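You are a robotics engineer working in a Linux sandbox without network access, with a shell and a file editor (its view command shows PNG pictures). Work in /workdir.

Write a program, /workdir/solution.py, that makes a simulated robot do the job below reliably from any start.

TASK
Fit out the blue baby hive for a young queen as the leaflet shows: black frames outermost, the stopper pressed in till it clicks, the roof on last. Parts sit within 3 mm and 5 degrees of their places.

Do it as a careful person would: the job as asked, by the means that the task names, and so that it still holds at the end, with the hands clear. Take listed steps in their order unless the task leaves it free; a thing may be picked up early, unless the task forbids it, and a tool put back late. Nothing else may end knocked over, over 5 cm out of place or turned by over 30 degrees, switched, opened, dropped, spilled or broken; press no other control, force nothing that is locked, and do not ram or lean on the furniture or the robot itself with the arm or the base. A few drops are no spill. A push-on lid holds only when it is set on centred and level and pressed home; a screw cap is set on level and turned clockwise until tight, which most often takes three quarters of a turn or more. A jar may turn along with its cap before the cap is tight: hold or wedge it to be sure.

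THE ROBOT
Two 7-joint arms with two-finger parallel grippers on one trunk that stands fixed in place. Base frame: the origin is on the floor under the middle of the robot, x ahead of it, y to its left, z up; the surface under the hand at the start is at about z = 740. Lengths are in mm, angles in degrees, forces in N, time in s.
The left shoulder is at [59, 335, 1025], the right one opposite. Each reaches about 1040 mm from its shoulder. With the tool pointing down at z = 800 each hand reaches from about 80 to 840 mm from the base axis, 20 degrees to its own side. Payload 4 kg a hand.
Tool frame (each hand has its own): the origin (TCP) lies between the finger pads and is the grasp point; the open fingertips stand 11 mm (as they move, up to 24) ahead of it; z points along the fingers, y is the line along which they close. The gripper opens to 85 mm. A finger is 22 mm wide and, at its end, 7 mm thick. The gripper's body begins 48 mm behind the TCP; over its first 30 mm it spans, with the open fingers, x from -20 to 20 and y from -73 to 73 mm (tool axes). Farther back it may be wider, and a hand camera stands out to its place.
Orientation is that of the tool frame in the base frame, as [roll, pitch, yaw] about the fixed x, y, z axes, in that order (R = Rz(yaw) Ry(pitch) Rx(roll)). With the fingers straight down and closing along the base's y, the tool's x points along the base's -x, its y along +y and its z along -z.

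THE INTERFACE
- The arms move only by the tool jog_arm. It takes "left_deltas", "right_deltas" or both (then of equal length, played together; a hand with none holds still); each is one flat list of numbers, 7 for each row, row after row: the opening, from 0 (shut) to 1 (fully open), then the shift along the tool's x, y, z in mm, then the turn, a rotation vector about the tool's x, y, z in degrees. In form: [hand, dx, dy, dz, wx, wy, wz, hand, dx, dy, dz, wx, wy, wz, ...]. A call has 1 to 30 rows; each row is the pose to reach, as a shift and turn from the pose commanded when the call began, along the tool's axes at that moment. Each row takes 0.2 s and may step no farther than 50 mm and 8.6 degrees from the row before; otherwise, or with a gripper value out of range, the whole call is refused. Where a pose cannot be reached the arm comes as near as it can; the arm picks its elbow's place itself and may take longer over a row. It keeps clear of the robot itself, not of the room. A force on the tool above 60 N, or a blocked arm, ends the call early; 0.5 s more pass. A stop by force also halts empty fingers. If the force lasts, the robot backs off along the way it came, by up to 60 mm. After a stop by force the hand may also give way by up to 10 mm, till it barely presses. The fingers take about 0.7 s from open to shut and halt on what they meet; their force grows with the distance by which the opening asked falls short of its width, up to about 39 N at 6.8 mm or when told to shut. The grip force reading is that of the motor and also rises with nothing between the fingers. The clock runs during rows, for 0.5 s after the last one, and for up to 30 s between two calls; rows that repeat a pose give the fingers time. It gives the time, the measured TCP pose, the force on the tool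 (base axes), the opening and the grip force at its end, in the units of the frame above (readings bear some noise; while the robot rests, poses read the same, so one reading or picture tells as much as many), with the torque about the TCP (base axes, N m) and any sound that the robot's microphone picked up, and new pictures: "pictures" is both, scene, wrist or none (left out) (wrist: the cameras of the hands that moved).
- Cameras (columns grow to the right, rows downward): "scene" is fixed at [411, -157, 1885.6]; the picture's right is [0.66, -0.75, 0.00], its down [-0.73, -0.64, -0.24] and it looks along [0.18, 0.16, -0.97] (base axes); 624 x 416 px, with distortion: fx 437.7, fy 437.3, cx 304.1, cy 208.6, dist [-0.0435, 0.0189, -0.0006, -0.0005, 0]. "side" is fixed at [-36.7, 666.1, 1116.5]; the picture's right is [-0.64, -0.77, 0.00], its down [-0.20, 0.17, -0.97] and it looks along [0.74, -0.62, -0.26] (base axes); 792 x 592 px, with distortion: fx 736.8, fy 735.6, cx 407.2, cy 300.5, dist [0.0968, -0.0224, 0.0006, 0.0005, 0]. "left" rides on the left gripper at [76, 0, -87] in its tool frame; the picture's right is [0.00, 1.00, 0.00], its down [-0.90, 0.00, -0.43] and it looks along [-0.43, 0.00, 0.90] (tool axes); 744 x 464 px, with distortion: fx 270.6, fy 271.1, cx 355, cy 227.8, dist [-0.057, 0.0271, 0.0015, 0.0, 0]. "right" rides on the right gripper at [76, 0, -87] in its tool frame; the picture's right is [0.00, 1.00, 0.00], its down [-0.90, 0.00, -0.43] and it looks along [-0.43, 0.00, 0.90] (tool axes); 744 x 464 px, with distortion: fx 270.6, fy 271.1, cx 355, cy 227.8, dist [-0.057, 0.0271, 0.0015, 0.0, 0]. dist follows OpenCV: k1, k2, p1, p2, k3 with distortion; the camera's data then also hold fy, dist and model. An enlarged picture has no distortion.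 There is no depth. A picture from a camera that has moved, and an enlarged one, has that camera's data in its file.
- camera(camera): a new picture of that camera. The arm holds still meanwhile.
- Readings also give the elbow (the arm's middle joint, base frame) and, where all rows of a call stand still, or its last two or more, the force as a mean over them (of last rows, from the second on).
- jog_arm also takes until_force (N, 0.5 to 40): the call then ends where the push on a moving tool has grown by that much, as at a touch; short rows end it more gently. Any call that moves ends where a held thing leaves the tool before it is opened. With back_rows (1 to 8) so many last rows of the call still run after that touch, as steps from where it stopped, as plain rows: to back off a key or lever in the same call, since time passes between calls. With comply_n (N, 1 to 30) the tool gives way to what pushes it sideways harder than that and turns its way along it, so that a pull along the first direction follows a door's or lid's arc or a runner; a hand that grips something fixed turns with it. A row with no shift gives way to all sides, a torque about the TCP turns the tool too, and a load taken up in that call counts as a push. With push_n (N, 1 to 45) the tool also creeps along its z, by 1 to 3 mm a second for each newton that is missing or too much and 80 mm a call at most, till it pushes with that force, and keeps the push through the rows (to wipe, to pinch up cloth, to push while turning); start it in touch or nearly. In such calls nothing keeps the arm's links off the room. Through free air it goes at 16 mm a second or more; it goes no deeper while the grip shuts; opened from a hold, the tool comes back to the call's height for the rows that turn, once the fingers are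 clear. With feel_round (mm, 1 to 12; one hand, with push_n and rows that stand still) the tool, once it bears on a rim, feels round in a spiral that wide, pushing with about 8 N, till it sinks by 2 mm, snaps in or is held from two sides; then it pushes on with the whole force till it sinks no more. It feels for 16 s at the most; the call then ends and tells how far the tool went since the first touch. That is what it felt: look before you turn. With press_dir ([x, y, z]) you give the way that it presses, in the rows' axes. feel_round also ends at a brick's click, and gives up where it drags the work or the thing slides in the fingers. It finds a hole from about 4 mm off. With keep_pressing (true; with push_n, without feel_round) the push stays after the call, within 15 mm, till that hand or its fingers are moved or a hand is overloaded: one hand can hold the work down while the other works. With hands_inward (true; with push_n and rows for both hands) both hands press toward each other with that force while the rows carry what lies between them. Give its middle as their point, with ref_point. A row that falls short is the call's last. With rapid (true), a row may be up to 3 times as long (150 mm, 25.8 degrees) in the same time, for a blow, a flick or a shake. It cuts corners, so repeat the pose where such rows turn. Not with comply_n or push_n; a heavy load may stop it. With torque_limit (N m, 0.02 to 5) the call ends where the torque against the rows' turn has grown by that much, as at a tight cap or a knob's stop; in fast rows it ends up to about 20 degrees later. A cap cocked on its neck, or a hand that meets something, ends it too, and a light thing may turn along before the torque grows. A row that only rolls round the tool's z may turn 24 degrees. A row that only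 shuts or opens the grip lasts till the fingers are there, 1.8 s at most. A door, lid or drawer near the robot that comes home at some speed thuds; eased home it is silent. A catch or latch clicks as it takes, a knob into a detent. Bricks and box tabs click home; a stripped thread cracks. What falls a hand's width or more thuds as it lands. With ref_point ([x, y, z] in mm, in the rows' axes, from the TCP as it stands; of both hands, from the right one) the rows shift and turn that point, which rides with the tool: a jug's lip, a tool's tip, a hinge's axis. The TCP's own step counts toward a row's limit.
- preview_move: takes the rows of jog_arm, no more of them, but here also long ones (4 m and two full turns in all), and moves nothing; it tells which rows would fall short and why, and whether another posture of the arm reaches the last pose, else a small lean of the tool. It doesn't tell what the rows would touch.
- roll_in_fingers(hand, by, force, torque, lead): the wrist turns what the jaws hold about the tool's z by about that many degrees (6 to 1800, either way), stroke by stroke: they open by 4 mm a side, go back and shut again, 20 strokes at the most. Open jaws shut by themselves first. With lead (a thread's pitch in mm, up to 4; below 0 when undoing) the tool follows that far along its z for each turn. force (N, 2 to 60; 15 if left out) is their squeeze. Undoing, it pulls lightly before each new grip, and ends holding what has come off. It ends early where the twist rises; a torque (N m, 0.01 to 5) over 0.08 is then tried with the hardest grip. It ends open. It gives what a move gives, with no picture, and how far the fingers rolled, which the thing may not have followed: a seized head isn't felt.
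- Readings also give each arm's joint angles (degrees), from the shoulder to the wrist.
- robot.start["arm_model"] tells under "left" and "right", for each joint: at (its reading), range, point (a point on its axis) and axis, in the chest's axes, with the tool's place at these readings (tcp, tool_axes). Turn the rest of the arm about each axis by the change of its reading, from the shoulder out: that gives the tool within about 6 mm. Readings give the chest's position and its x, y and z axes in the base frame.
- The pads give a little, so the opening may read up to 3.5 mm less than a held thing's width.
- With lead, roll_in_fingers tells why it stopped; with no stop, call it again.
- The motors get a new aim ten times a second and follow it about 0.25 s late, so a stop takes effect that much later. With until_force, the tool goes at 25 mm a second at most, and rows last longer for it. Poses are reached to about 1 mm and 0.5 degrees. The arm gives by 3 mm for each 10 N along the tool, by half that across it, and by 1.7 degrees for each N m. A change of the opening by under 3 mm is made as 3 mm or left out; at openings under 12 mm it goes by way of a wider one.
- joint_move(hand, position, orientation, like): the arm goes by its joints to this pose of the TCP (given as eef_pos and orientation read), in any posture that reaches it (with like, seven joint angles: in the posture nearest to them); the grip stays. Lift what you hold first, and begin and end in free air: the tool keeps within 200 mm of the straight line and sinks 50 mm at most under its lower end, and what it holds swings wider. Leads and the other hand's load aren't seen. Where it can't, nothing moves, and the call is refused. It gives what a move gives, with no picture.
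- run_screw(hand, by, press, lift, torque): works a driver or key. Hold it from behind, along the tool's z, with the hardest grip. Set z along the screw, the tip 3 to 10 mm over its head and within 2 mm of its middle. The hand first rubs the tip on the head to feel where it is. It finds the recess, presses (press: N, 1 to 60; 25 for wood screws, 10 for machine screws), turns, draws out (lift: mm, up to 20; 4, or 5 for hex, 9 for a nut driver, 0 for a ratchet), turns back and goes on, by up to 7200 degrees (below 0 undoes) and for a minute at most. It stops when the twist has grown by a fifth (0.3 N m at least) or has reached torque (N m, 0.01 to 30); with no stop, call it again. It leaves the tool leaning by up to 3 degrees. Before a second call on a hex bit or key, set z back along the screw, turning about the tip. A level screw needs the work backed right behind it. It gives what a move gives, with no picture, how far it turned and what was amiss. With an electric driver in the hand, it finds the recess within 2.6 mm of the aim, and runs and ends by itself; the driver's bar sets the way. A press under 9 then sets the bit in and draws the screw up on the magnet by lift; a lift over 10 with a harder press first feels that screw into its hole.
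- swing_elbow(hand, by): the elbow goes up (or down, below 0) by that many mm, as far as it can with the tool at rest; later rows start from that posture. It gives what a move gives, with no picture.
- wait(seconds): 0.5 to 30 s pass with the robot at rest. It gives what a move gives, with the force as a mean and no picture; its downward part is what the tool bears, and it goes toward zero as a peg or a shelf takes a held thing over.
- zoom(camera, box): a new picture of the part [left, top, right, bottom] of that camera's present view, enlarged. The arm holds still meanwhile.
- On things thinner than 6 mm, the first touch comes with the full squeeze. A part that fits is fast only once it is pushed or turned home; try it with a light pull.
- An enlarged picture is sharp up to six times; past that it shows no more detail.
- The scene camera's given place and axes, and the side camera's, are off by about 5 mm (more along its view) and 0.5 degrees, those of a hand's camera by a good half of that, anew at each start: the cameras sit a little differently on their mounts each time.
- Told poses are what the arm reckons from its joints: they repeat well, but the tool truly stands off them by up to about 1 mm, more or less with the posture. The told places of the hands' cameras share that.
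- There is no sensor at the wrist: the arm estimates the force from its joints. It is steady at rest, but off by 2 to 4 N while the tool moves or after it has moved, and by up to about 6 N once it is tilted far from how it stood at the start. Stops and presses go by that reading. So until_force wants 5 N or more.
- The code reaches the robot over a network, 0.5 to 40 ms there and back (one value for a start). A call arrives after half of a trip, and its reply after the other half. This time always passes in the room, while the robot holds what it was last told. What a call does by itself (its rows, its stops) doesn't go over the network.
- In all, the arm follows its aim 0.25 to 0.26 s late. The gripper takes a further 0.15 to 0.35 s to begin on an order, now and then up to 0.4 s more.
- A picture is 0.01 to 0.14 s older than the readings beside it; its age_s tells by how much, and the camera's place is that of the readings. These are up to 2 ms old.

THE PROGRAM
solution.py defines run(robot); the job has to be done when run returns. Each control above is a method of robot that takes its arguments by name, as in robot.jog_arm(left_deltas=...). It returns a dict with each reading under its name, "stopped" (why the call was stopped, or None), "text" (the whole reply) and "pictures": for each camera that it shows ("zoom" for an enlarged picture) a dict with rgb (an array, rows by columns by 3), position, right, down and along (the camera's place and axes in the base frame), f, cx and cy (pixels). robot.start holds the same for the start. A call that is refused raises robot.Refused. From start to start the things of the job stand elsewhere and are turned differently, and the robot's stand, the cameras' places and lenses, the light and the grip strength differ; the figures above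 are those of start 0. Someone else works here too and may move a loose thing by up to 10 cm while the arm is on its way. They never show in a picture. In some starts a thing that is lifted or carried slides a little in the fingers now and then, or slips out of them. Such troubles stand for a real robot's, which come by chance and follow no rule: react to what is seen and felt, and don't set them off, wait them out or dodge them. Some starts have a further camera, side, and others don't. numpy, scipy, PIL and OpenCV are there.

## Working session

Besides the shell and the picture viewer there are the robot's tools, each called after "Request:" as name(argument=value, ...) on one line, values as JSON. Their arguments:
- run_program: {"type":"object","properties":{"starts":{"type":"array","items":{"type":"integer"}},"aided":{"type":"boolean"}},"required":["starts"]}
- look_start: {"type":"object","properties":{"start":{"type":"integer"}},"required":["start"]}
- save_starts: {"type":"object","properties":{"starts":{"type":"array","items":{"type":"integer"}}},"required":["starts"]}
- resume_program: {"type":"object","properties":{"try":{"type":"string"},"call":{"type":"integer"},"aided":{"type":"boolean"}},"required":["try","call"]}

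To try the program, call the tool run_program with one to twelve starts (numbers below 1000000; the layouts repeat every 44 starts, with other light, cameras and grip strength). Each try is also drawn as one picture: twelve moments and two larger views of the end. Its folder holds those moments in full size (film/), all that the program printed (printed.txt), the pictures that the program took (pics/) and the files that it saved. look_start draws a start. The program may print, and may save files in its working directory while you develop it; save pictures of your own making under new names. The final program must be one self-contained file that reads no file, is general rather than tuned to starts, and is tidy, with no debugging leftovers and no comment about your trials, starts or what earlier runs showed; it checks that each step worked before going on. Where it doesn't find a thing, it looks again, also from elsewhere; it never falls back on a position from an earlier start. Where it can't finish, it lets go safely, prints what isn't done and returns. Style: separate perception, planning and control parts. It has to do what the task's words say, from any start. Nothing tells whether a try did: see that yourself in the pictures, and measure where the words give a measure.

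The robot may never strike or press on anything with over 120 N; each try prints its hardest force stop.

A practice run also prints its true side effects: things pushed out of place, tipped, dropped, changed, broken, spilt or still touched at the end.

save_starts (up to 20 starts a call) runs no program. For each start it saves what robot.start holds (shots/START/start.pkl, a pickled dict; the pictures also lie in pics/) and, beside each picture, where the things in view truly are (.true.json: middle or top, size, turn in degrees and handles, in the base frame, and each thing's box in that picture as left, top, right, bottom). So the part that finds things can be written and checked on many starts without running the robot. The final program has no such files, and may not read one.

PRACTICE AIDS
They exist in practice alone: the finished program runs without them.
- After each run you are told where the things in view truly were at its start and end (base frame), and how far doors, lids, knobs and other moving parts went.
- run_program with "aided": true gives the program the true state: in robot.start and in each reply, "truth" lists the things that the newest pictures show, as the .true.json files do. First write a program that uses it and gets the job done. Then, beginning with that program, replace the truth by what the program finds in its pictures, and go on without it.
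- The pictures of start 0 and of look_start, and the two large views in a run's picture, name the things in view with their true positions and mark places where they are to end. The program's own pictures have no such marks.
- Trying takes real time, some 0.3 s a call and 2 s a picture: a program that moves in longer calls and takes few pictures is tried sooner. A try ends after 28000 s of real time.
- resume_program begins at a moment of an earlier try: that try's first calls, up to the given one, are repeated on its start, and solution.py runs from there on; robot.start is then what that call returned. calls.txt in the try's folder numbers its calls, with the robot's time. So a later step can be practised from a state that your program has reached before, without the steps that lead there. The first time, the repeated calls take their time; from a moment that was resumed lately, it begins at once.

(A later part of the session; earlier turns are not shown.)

```bash
cd /workdir && cat src/e_plan.py src/f_control.py
```

```text
# ======================================================================
# Planning
# ======================================================================

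SHORTEST_STRETCH, LONGEST_STRETCH, FULL_STRETCH = 320.0, 715.0, 730.0
TRAVEL_Z = TABLE_Z + 140.0
FULL_OPENING = 85.3


def tool_turn(heading, tilt):
    """A tool with its camera on top, the fingers leaning towards the heading by the tilt."""
    return turn("z", heading) @ turn("y", -tilt) @ turn("x", 180)


class Chain:
    """The kinematics of one arm."""

    def __init__(self, model, chest):
        self.rest, self.limits = np.array(model["at"]), np.array(model["range"])
        self.points = apply(chest, model["point"])
        self.axes = unit(np.array(model["axis"])) @ chest[:3, :3].T
        self.tool = chest @ pose(nearest_rotation(np.transpose(model["tool_axes"])), model["tcp"])
        self.shoulder, self.wrist = self.points[1], apply(inv(self.tool), self.points[5])

    def stretch(self, tool):
        """Distance from shoulder to wrist at a pose of the tool."""
        return np.linalg.norm(apply(tool, self.wrist) - self.shoulder)

    def drawn_in(self, tool):
        """A pose moved level towards the shoulder, as far as it lies out of reach."""
        x, y, z = apply(tool, self.wrist) - self.shoulder
        excess = max(0.0, np.hypot(x, y) - np.sqrt(max(FULL_STRETCH ** 2 - z ** 2, 1.0)))
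        return shift(*(-excess * unit(np.array([x, y])))) @ tool

    def forward(self, angles):
        turns = Rotation.from_rotvec(self.axes * (angles - self.rest)[:, None], degrees=True)
        link, points, axes = np.eye(4), [], []
        for rotation, point, axis in zip(turns.as_matrix(), self.points, self.axes):
            points.append(apply(link, point))
            axes.append(link[:3, :3] @ axis)
            link = link @ pose(rotation, point - rotation @ point)
        return link @ self.tool, np.array(points), np.array(axes)

    def solve(self, target, liked):
        """Joint angles for a pose of the tool, near the liked ones."""
        angles = np.array(liked, float)
        for count in range(80):
            tool, points, axes = self.forward(angles)
            error = np.r_[(target[:3, 3] - tool[:3, 3]) / 300,
                          Rotation.from_matrix(target[:3, :3] @ tool[:3, :3].T).as_rotvec()]
            jacobian = np.r_[np.cross(axes, tool[:3, 3] - points).T / 300, axes.T]
            inverse = jacobian.T @ np.linalg.inv(jacobian @ jacobian.T + 1e-3 * np.eye(6))
            step = np.degrees(inverse @ error)
            if count < 60:
                step += 0.3 * (np.eye(7) - inverse @ jacobian) @ (liked - angles)
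            step *= min(1.0, 15 / max(abs(step).max(), 1e-9))
            angles = np.clip(angles + step, self.limits[:, 0] + 2, self.limits[:, 1] - 2)
        return angles


@dataclass(frozen=True)
class Grip:
    """A way to hold a part: where the pads' lowest corner lies in it, and how wide it is there.

    A soft part must not be squeezed.
    """
    corner: tuple
    width: float
    tilts: tuple = (40, 35, 45, 30, 50)
    heading: float = 90.0
    soft: bool = False

    def tool(self, tilt):
        """The tool's pose in the part's frame."""
        corner = shift(11 * np.sign(tilt), 0, -finger_reach(self.width))
        return shift(*self.corner) @ tool_turn(self.heading, tilt) @ corner

    @property
    def across(self):
        """The line in the part along which the jaws close."""
        return tool_turn(self.heading, 0)[:3, 1]

    @property
    def approach_opening(self):
        return self.width + 14

    @property
    def release_opening(self):
        return max(self.width + 5, 13)

    @property
    def closings(self):
        """The openings to ask for, one after another, till the jaws hold."""
        return self.width - np.arange(0.6, 4.5, 0.3) if self.soft else [0.0]

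    def centred(self, hold):
        """A part's pose in the tool, squared up and centred as the jaws do it."""
        level = Rotation.from_rotvec(np.cross(hold[:3, :3] @ self.across, (0, 1, 0))).as_matrix()
        rotation = level @ hold[:3, :3]
        return pose(rotation, apply(hold, self.corner) * (1, 0, 1) - rotation @ self.corner)

    def play(self, slide, swing):
        """The spread of a held part that may slide between the pads and swing about their line."""
        across = abs(self.across)
        return np.r_[0.8 * across + slide * (1 - across), swing * across + 0.8 * (1 - across)]


@dataclass(eq=False)
class Step:
    """One line of the leaflet. Gates are offsets from the place at which the part is aligned."""
    part: Thing
    grip: Grip
    base: Thing
    place: np.ndarray
    gates: tuple

    def target(self, offset=(0.0, 0.0, 0.0)):
        return self.base.pose @ shift(*offset) @ self.place

    def within(self, tolerance):
        """Whether the part's middle is within so many mm and degrees of its place."""
        middle = shift(*self.part.shape.centre)
        return all(np.less(gap(self.target() @ middle, self.part.pose @ middle), tolerance))


def leaflet(scene):
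    """The steps of the job, in their order."""
    def over(*heights):
        return tuple((0.0, 0.0, height) for height in heights)

    hive, black = scene.hive, scene.black_frames
    steps = [Step(scene.excluder, Grip((0, 0, 80), 4), hive, shift(74.2, 0, 10), over(130, 111)),
             Step(scene.feeder, Grip((-4, 0, 84), 6, (40, 45, 35, 50), 0), hive,
                  shift(99.5, 0, 10), ((-3, 0, 130), (-3, 0, 111), (-0.5, 0, 56)))]
    steps += [Step(fondant, Grip((0, 0, 60), 21, soft=True), scene.feeder, shift(0, 22 * side, 3),
                   ((-1, 3 * side, 127), (0, side, 73)))
              for fondant, side in zip(scene.fondants, (1, -1))]
    steps += [Step(frame, Grip((0, 0, 74), 18), hive, shift(x, 0, 21.8), over(118, 24))
              for frame, x in zip([black[0], *scene.comb_frames, black[1]], NOTCH_X)]
    steps += [Step(slide, Grip((0, -23, 37), 12), hive, shift(x, -65.4, 12),
                   ((0, -12, 128), (0, -4, 41), (0, 0, 34)))
              for slide, x in zip((scene.entrance, scene.vent), both(GUIDE_X))]
    return steps + [
        Step(scene.cover, Grip((0, 0, 7.5), 16, (35, 30, 40, 25, 45)), hive, shift(z=106.8), over(34, 14)),
        Step(scene.stopper, Grip((0, 0, 8), 32, (30, 25, 35, 40, 45)), scene.cover,
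             upright(FEED_HOLE_X, 0, 0.6, 35), over(34, 12)),
        Step(scene.roof, Grip((0, 0, 41.5), 18, (10, 20, 30, 40, 50, 60), 180), hive,
             shift(z=103), over(37, 18))]


def gripper_at(tool, opening):
    return Thing("gripper", gripper_shape(round(opening)), tool)


def lifted(thing):
    """The pose over its own at which a thing passes over all others."""
    return shift(z=max(0.0, TRAVEL_Z - lowest(thing))) @ thing.pose


def release_height(tool, openings, obstacles, margin=1.2):
    """By how much a tool has to stay above a pose for its fingers to clear the obstacles."""
    for height in np.arange(0.0, 70.0):
        grippers = [gripper_at(shift(z=height) @ tool, opening) for opening in openings]
        if all(clearance(gripper, obstacles) >= margin for gripper in grippers):
            return height
    return 70.0


def strain(chain, tools, spare=0.0):
    """By how many mm the worst of some poses lies outside an arm's easy reach."""
    stretches = [chain.stretch(tool) for tool in tools]
    return max(0.0, spare + max(max(stretches) - LONGEST_STRETCH, SHORTEST_STRETCH - min(stretches)))


def choose_tilt(chain, grip, poses, obstacles):
    """The grip's first tilt that is clear at the first of a part's poses and reaches them all."""
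    def cost(tilt):
        tools = [part_pose @ grip.tool(tilt) for part_pose in poses]
        room = clearance(gripper_at(tools[0], grip.approach_opening), obstacles)
        return strain(chain, tools) + 20 * max(0.0, 2.0 - room)

    return min(grip.tilts, key=cost)


def plan_hive_pose(scene, steps, chains, origin):
    """The pose nearest to the hive's present one at which the arms reach all places.

    It stays near the hive's origin, clear of the other things and no farther back than it was.
    """
    hive, demands = scene.hive, []
    places = {step.part: step.place for step in leaflet(scene)}
    for step, chain in zip(steps, chains):
        place = places.get(step.base, np.eye(4)) @ shift(*step.gates[0]) @ step.place
        tools = [step.grip.tool(tilt) for tilt in step.grip.tilts]
        demands.append((chain, np.array([apply(place @ tool, chain.wrist) for tool in tools]),
                        np.array([chain.stretch(step.part.pose @ tool) for tool in tools])))

    def cost(trial):
        needs = [np.maximum(np.linalg.norm(apply(trial, wrists) - chain.shoulder, axis=1), picks).min()
                 for chain, wrists, picks in demands]
        distance, angle = gap(hive.pose, trial)
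        return sum(max(0.0, need - LONGEST_STRETCH) for need in needs) + 0.03 * distance + 0.08 * angle

    fixed = [other for other in scene.others(hive) if clearance(hive, [other]) > -3]
    grasps = [gripper_at(step.part.pose @ step.grip.tool(step.grip.tilts[0]), step.grip.approach_opening)
              for step in steps]
    spaces = [(things, min(room, clearance(hive, things))) for things, room in ((fixed, 15), (grasps, 8))]
    back = max(hive.at(origin).box()[:, 0].max(), hive.box()[:, 0].max()) + 3
    offsets = [(x, y) for x, y in product(range(-40, 41, 8), repeat=2) if np.hypot(x, y) <= 40]
    trials = [shift(x, y) @ origin @ turn("z", yaw) for x, y in offsets for yaw in range(-21, 22, 3)]
    for trial in sorted([hive.pose] + trials, key=cost):
        moved = hive.at(trial)
        if moved.box()[:, 0].max() <= back and all(clearance(moved, things) >= room - 0.5
                                                   for things, room in spaces):
            return trial
    return hive.pose


# ======================================================================
# Control
# ======================================================================

LIKED_POSTURE = (-45.0, 40.0, -70.0, 110.0, 85.0, 45.0, -75.0)
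MOST_ROWS = 30
SIGHT_TILT = 15.0
LIGHT_GRIP = 1.5


class Trouble(Exception):
    """Something keeps a step from being finished."""


class Slipped(Trouble):
    """A part has left the fingers."""


class HiveMoved(Trouble):
    """The hive is not where it was."""


def eased_path(start, end, step):
    """Poses from start to end, slow at both ends, no more than a step (mm) apart."""
    distance, angle = gap(start, end)
    count = int(np.ceil(1.6 * max(distance / step, angle / min(8.0, step / 4), 0.5)))
    twist = to_twist(inv(start) @ end)
    shares = (1 - np.cos(np.pi * np.arange(1, count + 1) / count)) / 2
    return [start @ from_twist(share * twist) for share in shares] + [end]


class Arm:
    """One arm with its gripper and its camera."""

    def __init__(self, robot, readings, hand):
        self.robot, self.readings, self.hand = robot, readings, hand
        self.side = 1 if hand == "left" else -1
        chest = pose(nearest_rotation(np.transpose(readings["chest axes"])),
                     readings["chest position"])
        self.chain = Chain(readings["arm_model"][hand], chest)
        self.lens = readings["pictures"][hand]
        self.camera = inv(self.pose) @ camera_pose(self.lens)
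        self.mount, self.bias = np.eye(4), np.eye(4)
        self.home = shift(520, 340 * self.side, 1040) @ tool_turn(0, 40)
        self.aim = self.pose
        self.opening = FULL_OPENING
        self.load, self.hold, self.held_width = None, None, None
        self.heard = ""
        self.partner = None

    def read(self, name):
        return self.readings[f"{self.hand}_{name}"]

    @property
    def pose(self):
        rotation = Rotation.from_euler("xyz", self.read("orientation"), degrees=True)
        return pose(rotation.as_matrix(), self.read("eef_pos"))

    @property
    def width(self):
        return self.read("gripper_width")

    def gripper(self):
        return gripper_at(self.pose, self.width)

    def grip_force(self):
        """The grip force; a light one as the mean of several readings."""
        forces = [self.read("gripper_force")]
        while len(forces) < 3 and np.mean(forces) < 2 * LIGHT_GRIP:
            self.readings.update(self.robot.wait(seconds=0.5))
            forces.append(self.read("gripper_force"))
        return np.mean(forces)

    def spans(self, width):
        """Whether the jaws stand as they would on something that wide."""
        return max(0.3, width - 4.5) < self.width < width + 2

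    def tool_for(self, target):
        """The pose of the tool that brings the load to a target."""
        return target @ inv(self.hold)

    def _note(self, reply):
        self.readings.update(reply)
        self.heard = str(reply.get("heard") or "")
        if self.load is None:
            return
        self.load.pose = self.pose @ self.hold
        pressing = self.read("gripper_force") > 0.6 or self.grip_force() > 0.4
        if not (pressing and self.spans(self.held_width)):
            part, self.load, self.aim = self.load, None, self.pose
            raise Slipped(f"the {part.name} slipped out of the fingers")

    def _play(self, path, **options):
        """Plays poses as rows; tells whether all of them ran."""
        for first in range(0, len(path), MOST_ROWS):
            poses, back = path[first:first + MOST_ROWS], inv(self.aim)
            rows = [float(value) for target in poses
                    for value in (self.opening / FULL_OPENING, *to_twist(back @ target))]
            reply = self.robot.jog_arm(**{f"{self.hand}_deltas": rows}, **options)
            self.aim = poses[-1]
            self._note(reply)
            if reply["stopped"]:
                self.aim = self.pose
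                return False
        return True

    def move(self, *targets, step=45.0, touch=None):
        """Goes straight to each target, or to a touch of that many newtons; tells if it arrived."""
        path = []
        for target in targets:
            path += eased_path(path[-1] if path else self.aim, target, step)
        ran = self._play(path, **({"until_force": touch} if touch else {}))
        distance, angle = gap(self.pose, targets[-1])
        return ran and distance < 3 and angle < 2

    def press_down(self, force):
        """Presses straight down on what the tool touches; tells whether something clicked."""
        way = self.aim[:3, :3].T @ -UP
        self._play([self.aim] * 10, push_n=force, press_dir=way.tolist())
        self.aim = self.pose
        return "snap" in self.heard or "click" in self.heard

    def set_opening(self, opening):
        if opening != self.opening:
            self.opening = opening
            self._play([self.aim] * 3)

    def take(self, part, grip):
        """Shuts the fingers on a part and keeps track of it; tells whether they caught it."""
        for opening in grip.closings:
            self.set_opening(opening)
            if self.spans(grip.width) and self.grip_force() > LIGHT_GRIP:
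                self.load, self.held_width = part, grip.width
                self.hold = grip.centred(inv(self.pose) @ part.pose)
                return True
            self.set_opening(grip.release_opening)
        return False

    def let_go(self, opening):
        self.load = None
        self.set_opening(opening)

    def raised(self, tool):
        """The pose over this one at which gripper and load pass over everything."""
        moving = [gripper_at(tool, self.width)]
        if self.load:
            moving.append(Thing("load", self.load.shape, tool @ self.hold))
        return self.chain.drawn_in(shift(z=max(0.0, TRAVEL_Z - min(map(lowest, moving)))) @ tool)

    def rise(self):
        """Goes gently up and out of everything."""
        self.move(self.raised(shift(z=40) @ self.aim), step=12)

    def swing(self, target):
        """Goes through free air by the joints, into a posture with room to work."""
        angles = Rotation.from_matrix(target[:3, :3]).as_euler("xyz", degrees=True)
        posture = self.chain.solve(target, LIKED_POSTURE)
        self._note(self.robot.joint_move(hand=self.hand, position=target[:3, 3].tolist(),
                                         orientation=angles.tolist(), like=posture.tolist()))
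        self.aim = target if gap(self.pose, target)[0] < 2 else self.pose

    def cramped(self):
        angles, (low, high) = np.array(self.read("joint angles")), self.chain.limits.T
        return np.delete(np.minimum(angles - low, high - angles), 3).min() < 12

    def travel(self, target):
        """Goes up, across and down to a target."""
        step = 30.0 if self.load else 45.0
        start, over = self.raised(self.aim), self.raised(target)
        if gap(start, over)[1] < 75 or self.load:
            if self.move(start, over, step=step) and not self.cramped():
                return self.move(target, step=step)
            self.aim = self.pose
        self.move(self.raised(shift(z=60) @ self.raised(self.aim)), step=step)
        self.swing(self.raised(shift(z=60) @ over))
        return self.move(target, step=step)

    def viewpoint(self, target, distance, heading, elevation):
        """The tool's pose for a look at a point, past the fingers and within easy reach.

        The camera looks along the heading, about so many degrees off the vertical.
        """
        def looking(angle):
            tool = tool_turn(heading, angle + SIGHT_TILT)
            ray = apply(tool_turn(heading, angle), UP)
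            return shift(*(target - distance * ray - apply(tool, self.camera[:3, 3]))) @ tool

        tools = [looking(elevation + change) for change in sorted(range(-30, 41, 5), key=abs)]
        return min(tools, key=lambda tool: strain(self.chain, [tool], spare=25))

    def bearing(self, point):
        """The heading from the shoulder to a point."""
        x, y, _ = point - self.chain.shoulder
        return np.degrees(np.arctan2(y, x))

    def _frame(self, points):
        """The box in the camera's picture that holds the points."""
        size = np.array(self.lens["rgb"].shape[1::-1])
        if points is None:
            return [0, 0, *size.tolist()]
        local = apply(inv(self.pose @ self.camera), points)
        flat = local[:, :2] / np.maximum(local[:, 2:], 10.0)
        spread = np.minimum((flat ** 2).sum(1, keepdims=True), 3.0)
        first, second = self.lens["dist"][:2] if "dist" in self.lens else (0.0, 0.0)
        pixels = flat * (1 + first * spread + second * spread ** 2) * self.lens["f"]
        pixels = np.clip(pixels + (self.lens["cx"], self.lens["cy"]), 0, size)
        low, high = pixels.min(0), pixels.max(0)
        half = size / 2 * np.clip(((high - low + 24) / size).max(), 0.2, 1.0)
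        middle = np.clip((low + high) / 2, half, size - half)
        return np.rint(np.r_[middle - half, middle + half]).astype(int).tolist()

    def look(self, points=None):
        """A view that is enlarged to the points; without points, all that the camera shows."""
        reply = self.robot.zoom(camera=self.hand, box=self._frame(points))
        return View(reply["pictures"]["zoom"], self.mount, [self.gripper(), self.partner.gripper()])
```

```bash
cd /workdir && cat src/g_job.py
```

```text
# ======================================================================
# The job
# ======================================================================

TOUCH = 6.0
ATTEMPTS = 5
WELL_PLACED, PLACED = (2.3, 4.0), (3.5, 6.0)
DITHER = ((0, 0), (0, 0), (0, -0.7), (0, 0.7), (0.7, 0), (-0.7, 0), (0.8, 0.8), (-0.8, -0.8))
PRESSES = (20, 30, 40, 45)


def around(point, reach):
    return (point[0] - reach, point[0] + reach), (point[1] - reach, point[1] + reach)


class Job:
    def __init__(self, robot):
        readings = dict(robot.start)
        self.robot = robot
        self.left, self.right = Arm(robot, readings, "left"), Arm(robot, readings, "right")
        self.left.partner, self.right.partner = self.right, self.left
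        self.scene = Scene()
        self.steps = leaflet(self.scene)
        self.done = []
        self.hive_origin = None
        self.taken_from = None

    def worker(self, step):
        return self.right if step.part in self.scene.top_parts else self.left

    def open_steps(self):
        return [step for step in self.steps if step not in self.done]

    # ---------------------------------------------------------------- finding things

    def park(self, arm):
        if gap(arm.aim, arm.home)[0] > 5:
            arm.travel(arm.home)

    def overview(self, arm, spot, turned_by=0.0):
        """Two views of the table round a spot, from places side by side."""
        spot = np.r_[spot[:2], TABLE_Z + 40]
        middle = arm.viewpoint(spot, 350, arm.bearing(spot) / 2 + turned_by, 10)
        corners = spot + np.array(list(product(both(170), both(200), (-40, 60))))
        views = []
        for aside in both(70 * arm.side):
            arm.travel(middle @ shift(y=aside))
            views.append(arm.look(corners))
        return views

    def find(self, arm, things, spot, spread=STANDING):
        """Searches round a spot, then from other sides and farther off, till all things are found."""
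        missing = list(things)
        for x, y, turned_by in ((0, 0, 0), (0, 0, 35), (0, 130, 0), (0, -130, 0), (110, 0, 0), (-110, 0, 0)):
            middle = np.add(spot[:2], (x, y))
            views = self.overview(arm, middle, arm.side * turned_by)
            missing = [thing for thing in missing
                       if not self.scene.search(views, thing, around(middle, 220), spread)]
            if not missing:
                return
        raise Trouble(f"the {missing[0].name} was not found")

    def calibrate(self, arm):
        """Finds how the hand's camera sits on its mount, from several views of the hive."""
        hive = self.scene.hive
        for _ in range(ATTEMPTS):
            sightings = []
            for heading, elevation, distance in ((-55, 40, 300), (-20, 12, 230), (15, 45, 280), (-10, 25, 340)):
                arm.travel(arm.viewpoint(hive.points((0, 0, 90)), distance, arm.side * heading, elevation))
                view = arm.look(hive.box(8))
                if not self.scene.confirm([view], hive, ROUGHLY):
                    self.find(arm, [hive], hive.middle(), ROUGHLY)
                    break
                sightings.append((view.told, inv(view.pose) @ hive.pose))
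            else:
                arm.mount = mount_error(sightings, hive)
                return
        raise Trouble("the hive could not be measured")

    def take_stock(self, arm, spot):
        """Finds all the parts that this hand has yet to fit."""
        scene = self.scene
        things = [scene.board] if arm is self.left else []
        things += [part for part in scene.inner_parts + scene.top_parts
                   if any(step.part is part and self.worker(step) is arm for step in self.open_steps())]
        for thing in things:
            thing.pose = None
        self.find(arm, things, spot)
        for thing in things:
            if thing.symmetry < 360:
                thing.face(yaw_of(scene.hive.pose))
        fondants = [fondant for fondant in scene.fondants if fondant in things]
        nearest_first = sorted((fondant.pose for fondant in fondants), key=lambda found: found[0, 3])
        for fondant, found in zip(fondants, nearest_first):
            fondant.pose = found

    def survey(self):
        hive = self.scene.hive
        for arm in (self.left, self.right):
            arm.set_opening(FULL_OPENING)
            arm.swing(arm.home)
        self.find(self.right, [hive], (700, 0), ROUGHLY)
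        self.calibrate(self.right)
        self.take_stock(self.right, (680, hive.middle()[1] - 350))
        self.park(self.right)
        self.calibrate(self.left)
        self.take_stock(self.left, (670, hive.middle()[1] + 320))
        self.hive_origin = hive.pose

    def sight(self, arm, thing, tool):
        """Measures a thing from aside and from above a grasp; tells whether it is still there."""
        views = []
        for aside in (80.0 * arm.side, 0.0):
            arm.travel(arm.raised(shift(z=40) @ thing.pose @ tool) @ shift(y=aside))
            views.append(arm.look(thing.box(20)))
            if not self.scene.confirm(views, thing):
                return False
        return True

    # ---------------------------------------------------------------- keeping the hive within reach

    def find_hive_again(self, arm):
        hive = self.scene.hive
        self.park(arm.partner)
        self.find(arm, [hive], hive.middle())
        self.hive_origin = hive.pose

    def draw_hive_near(self):
        """Slides the open hive a little by an end wall, if that brings places within easier reach."""
        scene, hive, steps = self.scene, self.scene.hive, self.open_steps()
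        chains = [self.worker(step).chain for step in steps]
        ends = {arm: (-121.0 * arm.side, 0, 98) for arm in (self.left, self.right) if not arm.load}
        for _ in range(0 if scene.cover in scene.seats else ATTEMPTS):
            goal = plan_hive_pose(scene, steps, chains, self.hive_origin)
            travels = {arm: np.linalg.norm(apply(goal, end) - hive.points(end)) for arm, end in ends.items()}
            arm = max(travels, key=travels.get)
            if travels[arm] < 12:
                return
            self.park(arm.partner)
            grip = Grip(ends[arm], 10)
            tool = grip.tool(choose_tilt(arm.chain, grip, [hive.pose, goal], scene.others(hive)))
            if not self.sight(arm, hive, tool):
                self.find_hive_again(arm)
                continue
            arm.set_opening(grip.approach_opening)
            if arm.move(hive.pose @ tool, touch=TOUCH):
                arm.set_opening(0)
                if arm.spans(grip.width):
                    arm.move(goal @ tool, step=8)
                    hive.pose = arm.pose @ inv(tool)
                arm.set_opening(grip.approach_opening)
            arm.rise()
            arm.set_opening(FULL_OPENING)
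            if not scene.confirm([arm.look()], hive, SHOVED):
                self.find_hive_again(arm)

    def look_together(self, arm, own, points):
        """Adds the idle hand's view to a hand's own views and measures the hive in them."""
        watcher = arm.partner
        watching = watcher.look(points)
        watching.pose = watcher.bias @ watching.pose
        change = self.scene.register(own, watching)
        if change is None:
            raise HiveMoved("the hive is not where it was")
        watcher.bias, watching.pose = change @ watcher.bias, change @ watching.pose
        return own + [watching]

    def post(self, arm):
        """Brings the idle hand to where it sees the hive from the side."""
        hive, watcher = self.scene.hive, arm.partner
        heading = yaw_of(hive.pose) + 90 - watcher.side * 63
        target = watcher.viewpoint(hive.points((-20 * watcher.side, 0, 120)), 360, heading, 58)
        distance, angle = gap(watcher.aim, target)
        if distance > 25 or angle > 8:
            watcher.set_opening(FULL_OPENING)
            watcher.travel(target)
            arm.travel(arm.viewpoint(hive.points((0, 0, RIM_Z)), 220, yaw_of(hive.pose) + 90, 15))
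            self.look_together(arm, [arm.look(hive.box(10))], hive.box(25))

    def at_hive(self, action, step):
        """Carries out an action at the hive; starts it anew if the hive has been moved."""
        arm = self.worker(step)
        for _ in range(ATTEMPTS):
            try:
                self.post(arm)
                return action(step)
            except HiveMoved:
                arm.rise()
                self.find_hive_again(arm.partner)
                self.draw_hive_near()
        raise Trouble("the hive could not be kept in sight")

    # ---------------------------------------------------------------- picking up

    def pick(self, step):
        arm, part, grip, scene = self.worker(step), step.part, step.grip, self.scene
        for _ in range(ATTEMPTS):
            if part.symmetry < 360:
                part.face(yaw_of(step.target()))
            poses = [part.pose, lifted(part), step.target(step.gates[0])]
            tool = grip.tool(choose_tilt(arm.chain, grip, poses, scene.others(part)))
            arm.set_opening(FULL_OPENING)
            if not self.sight(arm, part, tool):
                self.take_stock(arm, part.middle())
                continue
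            arm.set_opening(grip.approach_opening)
            if arm.move(part.pose @ tool, touch=TOUCH):
                if arm.take(part, grip):
                    scene.seats.pop(part, None)
                    self.taken_from = part.pose
                    arm.move(shift(z=25) @ arm.aim, step=10)
                    return
                arm.set_opening(grip.approach_opening)
            arm.rise()
        raise Trouble(f"the {part.name} could not be picked up")

    # ---------------------------------------------------------------- putting in place

    def sense(self, step):
        """Measures the held part and what takes it, with the cameras of both hands."""
        arm, part, grip, scene = self.worker(step), step.part, step.grip, self.scene
        part.pose = arm.pose @ grip.centred(arm.hold)
        points = np.r_[part.box(10), scene.hive.box()]
        views = self.look_together(arm, [arm.look(points)], points)
        if step.base is not scene.hive:
            scene.track(views, step.base, NUDGED, least=0.7)
        if not scene.track(views, part, grip.play(2, 2), grip.play(6, 8), grip.play(10, 16)):
            raise Trouble(f"the {part.name} is not where it was in the fingers")
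        if part.symmetry < 1:
            part.face(yaw_of(arm.pose @ arm.hold))
        arm.hold = inv(arm.pose) @ part.pose

    def align(self, step, gate):
        arm = self.worker(step)
        for _ in range(4):
            self.sense(step)
            distance, angle = gap(step.part.pose, step.target(gate))
            arm.move(arm.tool_for(step.target(gate)), step=10, touch=TOUCH)
            if distance < (5 if gate == step.gates[0] else 2) and angle < 2:
                return

    def lower(self, step, drop):
        """Lowers the part to a height over its place, trying again wherever it catches."""
        arm, last_gate = self.worker(step), step.gates[-1]
        for x, y in DITHER:
            arm.move(arm.tool_for(step.target((x, y, drop or -1.0))), step=10, touch=TOUCH)
            if step.grip.soft:
                self.sense(step)
            height = (inv(step.target()) @ step.part.pose)[2, 3]
            if height < drop + 2.5:
                return
            back = (*last_gate[:2], min(height + 6, last_gate[2]))
            arm.move(shift(z=4) @ arm.aim, step=10)
            arm.move(arm.tool_for(step.target(back)), step=10, touch=TOUCH)
            self.align(step, back)
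        raise Trouble(f"the {step.part.name} does not go into its place")

    def place(self, step):
        """Sets the held part in its place; returns by how much it had to fall at the end."""
        arm, part, grip, scene = self.worker(step), step.part, step.grip, self.scene
        arm.travel(arm.tool_for(step.target(step.gates[0])))
        self.align(step, step.gates[0])
        for gate in step.gates[1:]:
            arm.move(arm.tool_for(step.target(gate)), step=10, touch=TOUCH)
            self.align(step, gate)
        drop = release_height(arm.tool_for(step.target()), (grip.width, grip.release_opening),
                              scene.others(part))
        self.lower(step, drop)
        arm.let_go(grip.release_opening)
        arm.rise()
        return drop

    def press_home(self, step):
        """Presses on the stopper with the shut fingers, ever harder, till it clicks."""
        arm, part = self.worker(step), step.part
        push = Grip((0, 0, part.shape.high[2]), 0, (20, 10, 30, 40))
        tilt = choose_tilt(arm.chain, push, [shift(z=8) @ part.pose], [])
        tool = part.pose @ push.tool(tilt)
        arm.set_opening(0)
        arm.travel(shift(z=8) @ tool)
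        arm.move(shift(z=-3) @ tool, step=5, touch=TOUCH)
        clicked = any(arm.press_down(force) for force in PRESSES)
        arm.rise()
        return clicked

    def inspect(self, step):
        """Looks for a part in or just over its place; tells whether it is there."""
        arm, part, scene = self.worker(step), step.part, self.scene
        placed = part.at(step.target())
        top = placed.points(part.shape.centre * (1, 1, 0) + part.shape.high * UP)
        heading = yaw_of(placed.pose) + step.grip.heading
        middle = arm.raised(arm.viewpoint(top, 200, heading, 15))
        arm.set_opening(FULL_OPENING)
        views = []
        for aside in both(40 * arm.side):
            arm.travel(middle @ shift(y=aside))
            views.append(arm.look(np.r_[placed.box(20), scene.hive.box()]))
        last_seen, part.pose = part.pose, placed.pose
        views = self.look_together(arm, views, scene.hive.box(25))
        if step.base is not scene.hive:
            scene.track(views, step.base, NUDGED, least=0.6)
        guesses = [step.target((0, 0, height)) for height in np.arange(0, step.gates[-1][2], 6)]
        found = best_match(views, part, guesses, scene.others(part), SETTLED)
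        part.pose = last_seen if found is None else found
        if found is not None:
            if part.symmetry < 360:
                part.face(yaw_of(step.target()))
            scene.seat(part, step.base)
        return found is not None

    def fit_part(self, step):
        arm, part = self.worker(step), step.part
        self.at_hive(lambda _: None, step)
        for _ in range(ATTEMPTS):
            try:
                self.pick(step)
                self.at_hive(self.place, step)
            except Slipped as slip:
                print(slip)
                arm.rise()
            if not self.at_hive(self.inspect, step):
                self.take_stock(arm, part.middle())
                continue
            if part is self.scene.stopper and step.within(PLACED):
                if not (self.press_home(step) and self.at_hive(self.inspect, step)):
                    continue
            if step.within(WELL_PLACED) or step.within(PLACED) and step.grip.soft:
                self.done.append(step)
                return
        raise Trouble(f"the {part.name} does not sit in its place")

    def withdraw(self):
        """Puts back whatever a hand still holds and takes both hands away."""
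        for arm in (self.left, self.right):
            try:
                if arm.load:
                    arm.rise()
                    arm.travel(arm.raised(arm.tool_for(self.taken_from)))
                    arm.move(arm.tool_for(self.taken_from), touch=TOUCH)
                    arm.let_go(arm.width + 8)
                    arm.rise()
                self.park(arm)
            except (Trouble, self.robot.Refused) as trouble:
                print(f"The {arm.hand} hand could not be put away: {trouble}")

    def run(self):
        try:
            self.survey()
            self.draw_hive_near()
            for step in self.open_steps():
                self.fit_part(step)
            print("Done: the hive is fitted out.")
        except (Trouble, self.robot.Refused) as trouble:
            names = ", ".join(step.part.name for step in self.open_steps())
            print(f"Not done: {names}. Stopped because {trouble}.")
        self.withdraw()


def run(robot):
    Job(robot).run()
```

```bash
cd /workdir && ls dev runs shots && for f in build.py hooks.py trace.py goon.py resume.py off.py ov.py multi.py crop.py x1.py; do echo "=== $f"; cat dev/$f; done
```

```text
dev:
base.py
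build.py
col.py
colours.pkl
colours.py
colplot.py
core.py
crop.py
f1.pkl
f1.py
f2.pkl
f2.py
f3.pkl
f3.py
f4.pkl
f4.py
f5.py
f6.py
goon.py
hooks.py
k1.py
kin.py
lay.py
lm.py
models.py
mont.py
multi.py
off.py
ov.py
p1.py
p2.py
pfit.py
reach.py
resume.py
show.py
survey.py
t1.py
t2.py
t3.py
t4.py
t5.py
t6.py
t7.py
t8.py
t9.py
trace.py
x1.py

runs:
002_start0
003_start0
004_start0
005_start6
006_start0
007_start0
008_start0
008_start13
008_start15
008_start2
008_start7
008_start9
009_start1
010_start1
011_start1
011_start3
012_start1
013_start1
014_start1
015_start1
015_start3
015_start4
016_start1
017_start1
018_start0
018_start10
018_start11
018_start13
018_start15
018_start16
018_start2
018_start5
018_start6
018_start7
018_start8
018_start9

shots:
0
1
10
11
12
13
14
15
16
17
18
19
2
3
4
5
6
7
8
9
=== build.py
"""python3 dev/build.py [extra.py ...] [RUN:CALL] : concatenates src + dev hooks into solution.py; 'final' for no hooks"""
import sys,glob
src=''.join(open(f).read() for f in sorted(glob.glob('/workdir/src/[a-z]_*.py')))
if sys.argv[1:]!=['final']:
    for f in ['hooks.py']+sys.argv[1:]:
        if ':' in f:
            run,call=f.split(':'); d=sorted(glob.glob('/workdir/runs/'+run+'*'))[-1]
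            src+='\n\nSTATE = '+open(f'{d}/state_{call}.txt').read()+f'\nDEV["calls"] = {call}\n'+open('/workdir/dev/resume.py').read()
        else: src+='\n\n'+open('/workdir/dev/'+f).read()
open('/workdir/solution.py','w').write(src)
compile(src,'solution.py','exec'); print(len(src.splitlines()),'lines')
=== hooks.py
# ---------------- development hooks ----------------
import pickle, time, os, traceback
np.set_printoptions(suppress=True, linewidth=220, precision=2)
DEV = dict(n=0, calls=0, views=[], truth={}, t0=time.process_time())
def P(M): return '[%.1f %.1f %.1f | %.1f %.1f %.1f]' % (*M[:3, 3], *Rotation.from_matrix(M[:3, :3]).as_euler('xyz', degrees=True))
def log(*a): print('c%d v%d' % (DEV['calls'], DEV['n']), *a)
class Spy:
    def __init__(s, r): s.r = r; s.start = r.start; s.Refused = r.Refused
    def __getattr__(s, name):
        f = getattr(s.r, name)
        def g(**kw):
            DEV['calls'] += 1
            r = f(**kw)
            for t in r.get('truth', []) or []: DEV['truth'].setdefault(t['name'], []).append((DEV['calls'], t))
            DEV['last_truth'] = r.get('truth')
            if name not in ('zoom', 'camera', 'preview_move'):
                h = kw.get('hand') or ('left' if 'left_deltas' in kw else 'right')
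                extra = {k: v for k, v in r.items() if not k.startswith(('left_', 'right_', 'chest')) and 'joints allow' not in k and k not in ('text', 't', 'pictures', 'stopped', 'truth')}
                print('   .c%d' % DEV['calls'], name[:5], h[0], 't%.0f' % r['t'], r[h + '_eef_pos'], 'w', r[h + '_gripper_width'], r[h + '_gripper_force'], 'F', r[h + '_ft_force'], 'q', [round(x) for x in r[h + '_joint angles']], {k: v for k, v in kw.items() if k in ('until_force', 'push_n')} or '', r['stopped'] or '', extra or '')
            return r
        return g
_look = Arm.look
def look(s, points=None):
    v = _look(s, points); DEV['n'] += 1; v.n = DEV['n']; v.hand = s.hand
    v.rec = dict(n=v.n, call=DEV['calls'], hand=s.hand, jpg=cv2.imencode('.jpg', v.image.astype(np.uint8), [cv2.IMWRITE_JPEG_QUALITY, 96, cv2.IMWRITE_JPEG_SAMPLING_FACTOR, cv2.IMWRITE_JPEG_SAMPLING_FACTOR_444])[1], told=v.told, pose=v.pose.copy(), f=v.focal, c=v.principal, tools=[(a.pose, a.width) for a in (s, s.partner)], truth=DEV.get('last_truth'), before=snapshot(), after=None)
    DEV['views'].append((v.rec, v)); flush(4); return v
Arm.look = look
def shape_name(sh): return [k for k, x in globals().items() if x is sh and k.isupper()][0]
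def snapshot():
    job = DEV.get('job')
    return [(t.name, shape_name(t.shape), t.pose.copy()) for t in job.scene.known()] if job else []
def mark(views):
    for v in views:
        if hasattr(v, 'rec'): v.rec['after'] = snapshot(); v.rec['pose_after'] = v.pose.copy()
def flush(keep):
    while len(DEV['views']) > keep:
        rec, v = DEV['views'].pop(0)
        with open('views.pkl', 'ab') as f: pickle.dump(rec, f)
def dev_run(robot, main):
    import sys
    out = sys.stdout; sys.stdout = open('log.txt', 'w', buffering=1)
    try: main(Spy(robot))
    except Exception: traceback.print_exc(file=sys.stdout); traceback.print_exc(file=out, limit=-3)
    finally:
        flush(0); log('cpu', time.process_time() - DEV['t0']); sys.stdout.close(); sys.stdout = out
        print(''.join(l for l in open('log.txt') if l.startswith(('!', 'Not done', 'Done')))[-900:])
=== trace.py
def E_(e): return '%.2f/%.2f/%d' % (e.edges, e.colour, e.length)
def wrapm(cls, name, after=None, before=None):
    f = getattr(cls, name)
    def g(s, *a, **k):
        if before: before(s, *a, **k)
        r = f(s, *a, **k)
        if after: after(r, s, *a, **k)
        return r
    setattr(cls, name, g)
def rel(step): return to_twist(inv(step.target()) @ step.part.pose)
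def a_confirm(r, s, views, thing, *a): mark(views); log('confirm', thing.name, r, P(thing.pose), E_(evidence(views[-1:], thing, s.known())))
def a_search(r, s, views, thing, *a): mark(views); log('search', thing.name, r and P(thing.pose), r and E_(evidence(views, thing, s.known())))
def a_track(r, s, views, thing, *a, **k):
    mark(views); log('track', thing.name, r, [E_(evidence([v], thing, s.known())) for v in views], P(thing.pose) if thing is s.hive else '')
wrapm(Scene, 'confirm', a_confirm); wrapm(Scene, 'search', a_search); wrapm(Scene, 'track', a_track)
wrapm(Job, 'sense', lambda r, s, step, *a: log('  sense', step.part.name, rel(step), 'bias', to_twist(inv(s.scene.hive.pose) @ s.worker(step).partner.bias @ s.scene.hive.pose), 'hold', P(inv(s.worker(step).hold))))
def relm(step):
    m = shift(*step.part.shape.centre); return to_twist(inv(step.target() @ m) @ step.part.pose @ m)
wrapm(Job, 'inspect', lambda r, s, step: (mark([v for _, v in DEV['views'][-3:]]), log('inspect', step.part.name, r, relm(step)), (r and step.within(WELL_PLACED)) or print('! inspect', r, step.part.name, relm(step))))
wrapm(Job, 'lower', before=lambda s, step, drop: log('lower', step.part.name, drop))
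wrapm(Job, 'press_home', lambda r, s, step: log('pressed', r))
wrapm(Job, 'take_stock', before=lambda s, arm, spot: s.hive_origin is not None and print('! stock again c%d' % DEV['calls'], arm.hand))
wrapm(Job, 'find_hive_again', before=lambda s, arm: print('! hive again c%d' % DEV['calls'], arm.hand))
_trouble = Trouble.__init__
def _note_trouble(s, *a): _trouble(s, *a); print('! c%d' % DEV['calls'], *a)
Trouble.__init__ = _note_trouble
def truth_log(s):
    for t in DEV.get('last_truth') or []: print('   T', t['name'], t['centre'], t['yaw'], t['tilt'])
wrapm(Job, 'calibrate', lambda r, s, arm: log('mount', arm.hand, to_twist(arm.mount), P(s.scene.hive.pose)))
def save_state(s, step=None):
    sc = s.scene; allt = [sc.hive, sc.board, *sc.inner_parts, *sc.top_parts]
    st = dict(poses=[None if t.pose is None else t.pose.tolist() for t in allt], seats=[(allt.index(p), allt.index(b), r.tolist()) for p, (b, r) in sc.seats.items()], done=[s.steps.index(x) for x in s.done], origin=s.hive_origin.tolist(), arms=[(a.mount.tolist(), a.aim.tolist(), a.opening, a.camera.tolist(), a.bias.tolist()) for a in (s.left, s.right)], start={k: v for k, v in DEV['start'].items() if k in ('arm_model',)}, lens={h: {k: (np.asarray(v).tolist()) for k, v in DEV['start']['pictures'][h].items() if k != 'rgb'} for h in ('left', 'right')})
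    open('state_%d.txt' % DEV['calls'], 'w').write(repr(st))
wrapm(Job, 'fit_part', before=lambda s, step: (log('======', step.part.name), save_state(s)))
wrapm(Job, '__init__', lambda r, s, robot: DEV.update(job=s, start=robot.start))
_plan = plan_hive_pose
def plan_hive_pose(scene, *a):
    r = _plan(scene, *a); log('hive plan', P(scene.hive.pose), '->', P(r)); return r
_run = run
def run(robot): dev_run(robot, _run)
=== goon.py
_fit_part = Job.fit_part
def fit_part(s, step):
    try: _fit_part(s, step)
    except Trouble as t:
        print('! skipping', step.part.name)
        arm = s.worker(step)
        s.withdraw(); s.robot.camera(camera='scene')
        s.done.append(step)
        for o in s.open_steps():
            if o.part.pose is None: s.done.append(o)
        if step.part.pose is None: step.part.pose = shift(z=-1000)
Job.fit_part = lambda s, step: step in s.done or fit_part(s, step)
=== resume.py
def restore(robot):
    start = dict(robot.start); start.update(STATE['start'])
    start['pictures'] = {h: dict(l, rgb=np.zeros((464, 744, 3), np.uint8)) for h, l in STATE['lens'].items()}
    if 'left_eef_pos' not in start:
        start = {**robot.wait(seconds=0.5), **start}
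    robot.start = start
    s = Job(robot); sc = s.scene; allt = [sc.hive, sc.board, *sc.inner_parts, *sc.top_parts]
    for t, p in zip(allt, STATE['poses']): t.pose = None if p is None else np.array(p)
    for p, b, r in STATE['seats']: sc.seats[allt[p]] = allt[b], np.array(r)
    s.done = [s.steps[i] for i in STATE['done']]; s.hive_origin = np.array(STATE['origin'])
    for a, (m, aim, o, cam, *b) in zip((s.left, s.right), STATE['arms']): a.mount, a.aim, a.opening, a.camera, a.bias = np.array(m), np.array(aim), o, np.array(cam), np.array(b[0]) if b else np.eye(4)
    return s
def resumed(robot):
    s = restore(robot); s.survey = lambda: None; s.draw_hive_near = lambda: None
    globals().get('experiment', Job.run)(s)
def run(robot): dev_run(robot, resumed)
=== off.py
import time,pickle,sys,json,glob,os
exec(''.join(open(f).read() for f in sorted(glob.glob('/workdir/src/[a-z]_*.py'))))
exec(open('/workdir/dev/show.py').read())
np.set_printoptions(suppress=True,linewidth=220,precision=2)
def P(M): return '[%.1f %.1f %.1f | %.1f %.1f %.1f]' % (*M[:3, 3], *Rotation.from_matrix(M[:3, :3]).as_euler('xyz', degrees=True))
def E(e): return '%.2f/%.2f/%d'%(e.edges,e.colour,e.length)
def rundir(k): return k if os.path.isdir(k) else sorted(glob.glob('/workdir/runs/'+k))[-1]
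def records(run):
    out={}
    with open(rundir(run)+'/views.pkl','rb') as f:
        while True:
            try: r=pickle.load(f)
            except EOFError: break
            out[r['n']]=r
    return out
def V(r,after=False):
    t=r['told']
    v=View(dict(rgb=cv2.imdecode(r['jpg'],1),right=t[:3,0],down=t[:3,1],along=t[:3,2],position=t[:3,3],f=r['f'],cx=r['c'][0],cy=r['c'][1]),np.eye(4),[gripper_at(p,w) for p,w in r['tools']])
    v.pose=r['pose_after'] if after and r.get('after') else r['pose']; v.n=r['n']; return v
def things(r,after=True): return [Thing(n,globals()[s],p) for n,s,p in (r['after'] if after and r.get('after') else r['before'])]
=== ov.py
"""ov.py run cols n...   env RAW=1 no overlay, SC scale"""
exec(open('/workdir/dev/off.py').read())
R=records(sys.argv[1]); ims=[]
for n in map(int,sys.argv[3:]):
    v=V(R[n],True); th=things(R[n]); ims.append(overlay(v,[] if os.environ.get('RAW') else th,th,gamma=float(os.environ.get('G',.8)),label='v%d c%d %s'%(n,R[n]['call'],R[n]['hand'])))
sheet(ims,int(sys.argv[2]),sc=float(os.environ.get('SC',1)))
=== multi.py
"""multi.py cols run:n ..."""
exec(open('/workdir/dev/off.py').read())
ims=[]; C={}
for a in sys.argv[2:]:
    run,n=a.split(':'); R=C.setdefault(run,None) or records(run); C[run]=R; n=int(n)
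    v=V(R[n],True); th=things(R[n]); ims.append(overlay(v,[] if os.environ.get('RAW') else th,th,gamma=float(os.environ.get('G',.8)),label='%s v%d c%d %s'%(run,n,R[n]['call'],R[n]['hand'])))
sheet(ims,int(sys.argv[1]),sc=float(os.environ.get('SC',1)))
=== crop.py
"""crop.py run name scale n... : crops round the named thing, raw and overlaid side by side"""
exec(open('/workdir/dev/off.py').read())
R=records(sys.argv[1]); name=sys.argv[2]; W=int(sys.argv[3]); ims=[]
for n in map(int,sys.argv[4:]):
    v=V(R[n],True); th=things(R[n])
    cands=[t for t in th if name in t.name]
    t=min(cands,key=lambda t:np.linalg.norm(v.project(t.middle())-v.size/2)-0.0*t.pose[2,3])
    if os.environ.get('HIGH'): t=max(cands,key=lambda t:t.pose[2,3])
    px=v.project(t.box(float(os.environ.get('M',6)))); lo=np.clip(px.min(0),0,v.size).astype(int); hi=np.clip(px.max(0),0,v.size).astype(int)
    k=W/max(hi-lo)
    im=(255*(v.image/255)**float(os.environ.get('G',.8))).astype(np.uint8)[lo[1]:hi[1],lo[0]:hi[0]]
    im=cv2.resize(im,None,fx=k,fy=k,interpolation=cv2.INTER_CUBIC); raw=im.copy()
    for u in ([t] if not os.environ.get('ALL') else th):
        o=Outline(v,u,th,5000)
        for p in (v.project(u.points(o.points))-lo+0.5)*k-0.5: cv2.circle(im,tuple(np.round(p).astype(int)),1,(255,0,255),-1)
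    cv2.putText(im,'v%d'%n,(3,14),0,.5,(255,0,255))
    ims+=[raw,im] if not os.environ.get('NORAW') else [im]
sheet(ims,int(os.environ.get('COLS',2)))
=== x1.py
def experiment(s):
    step = s.steps[-2]; arm = s.worker(step)
    s.post(arm); s.pick(step)
    s.press_stopper = lambda step: s.lower(step, (0, 0, 0.7), step.gates[-1])
    s.place(step)
    s.inspect(step, 0)
    tool = step.part.pose @ Grip((0, 0, 18), 0).tool(20)
    arm.set_opening(0)
    arm.travel(shift(z=8) @ tool)
    arm.move(shift(z=-3) @ tool, step=5, touch=TOUCH)
    for f in (8, 12, 16, 20, 25, 35, 45):
        r = arm.press_down(f); log('press', f, r, arm.readings['text'][-700:] if f in (8,45) else '')
    arm.move(arm.raised(shift(z=40) @ arm.aim), step=12); arm.set_opening(FULL_OPENING)
    s.inspect(step, 0); s.done.append(step)
    s.run()
```

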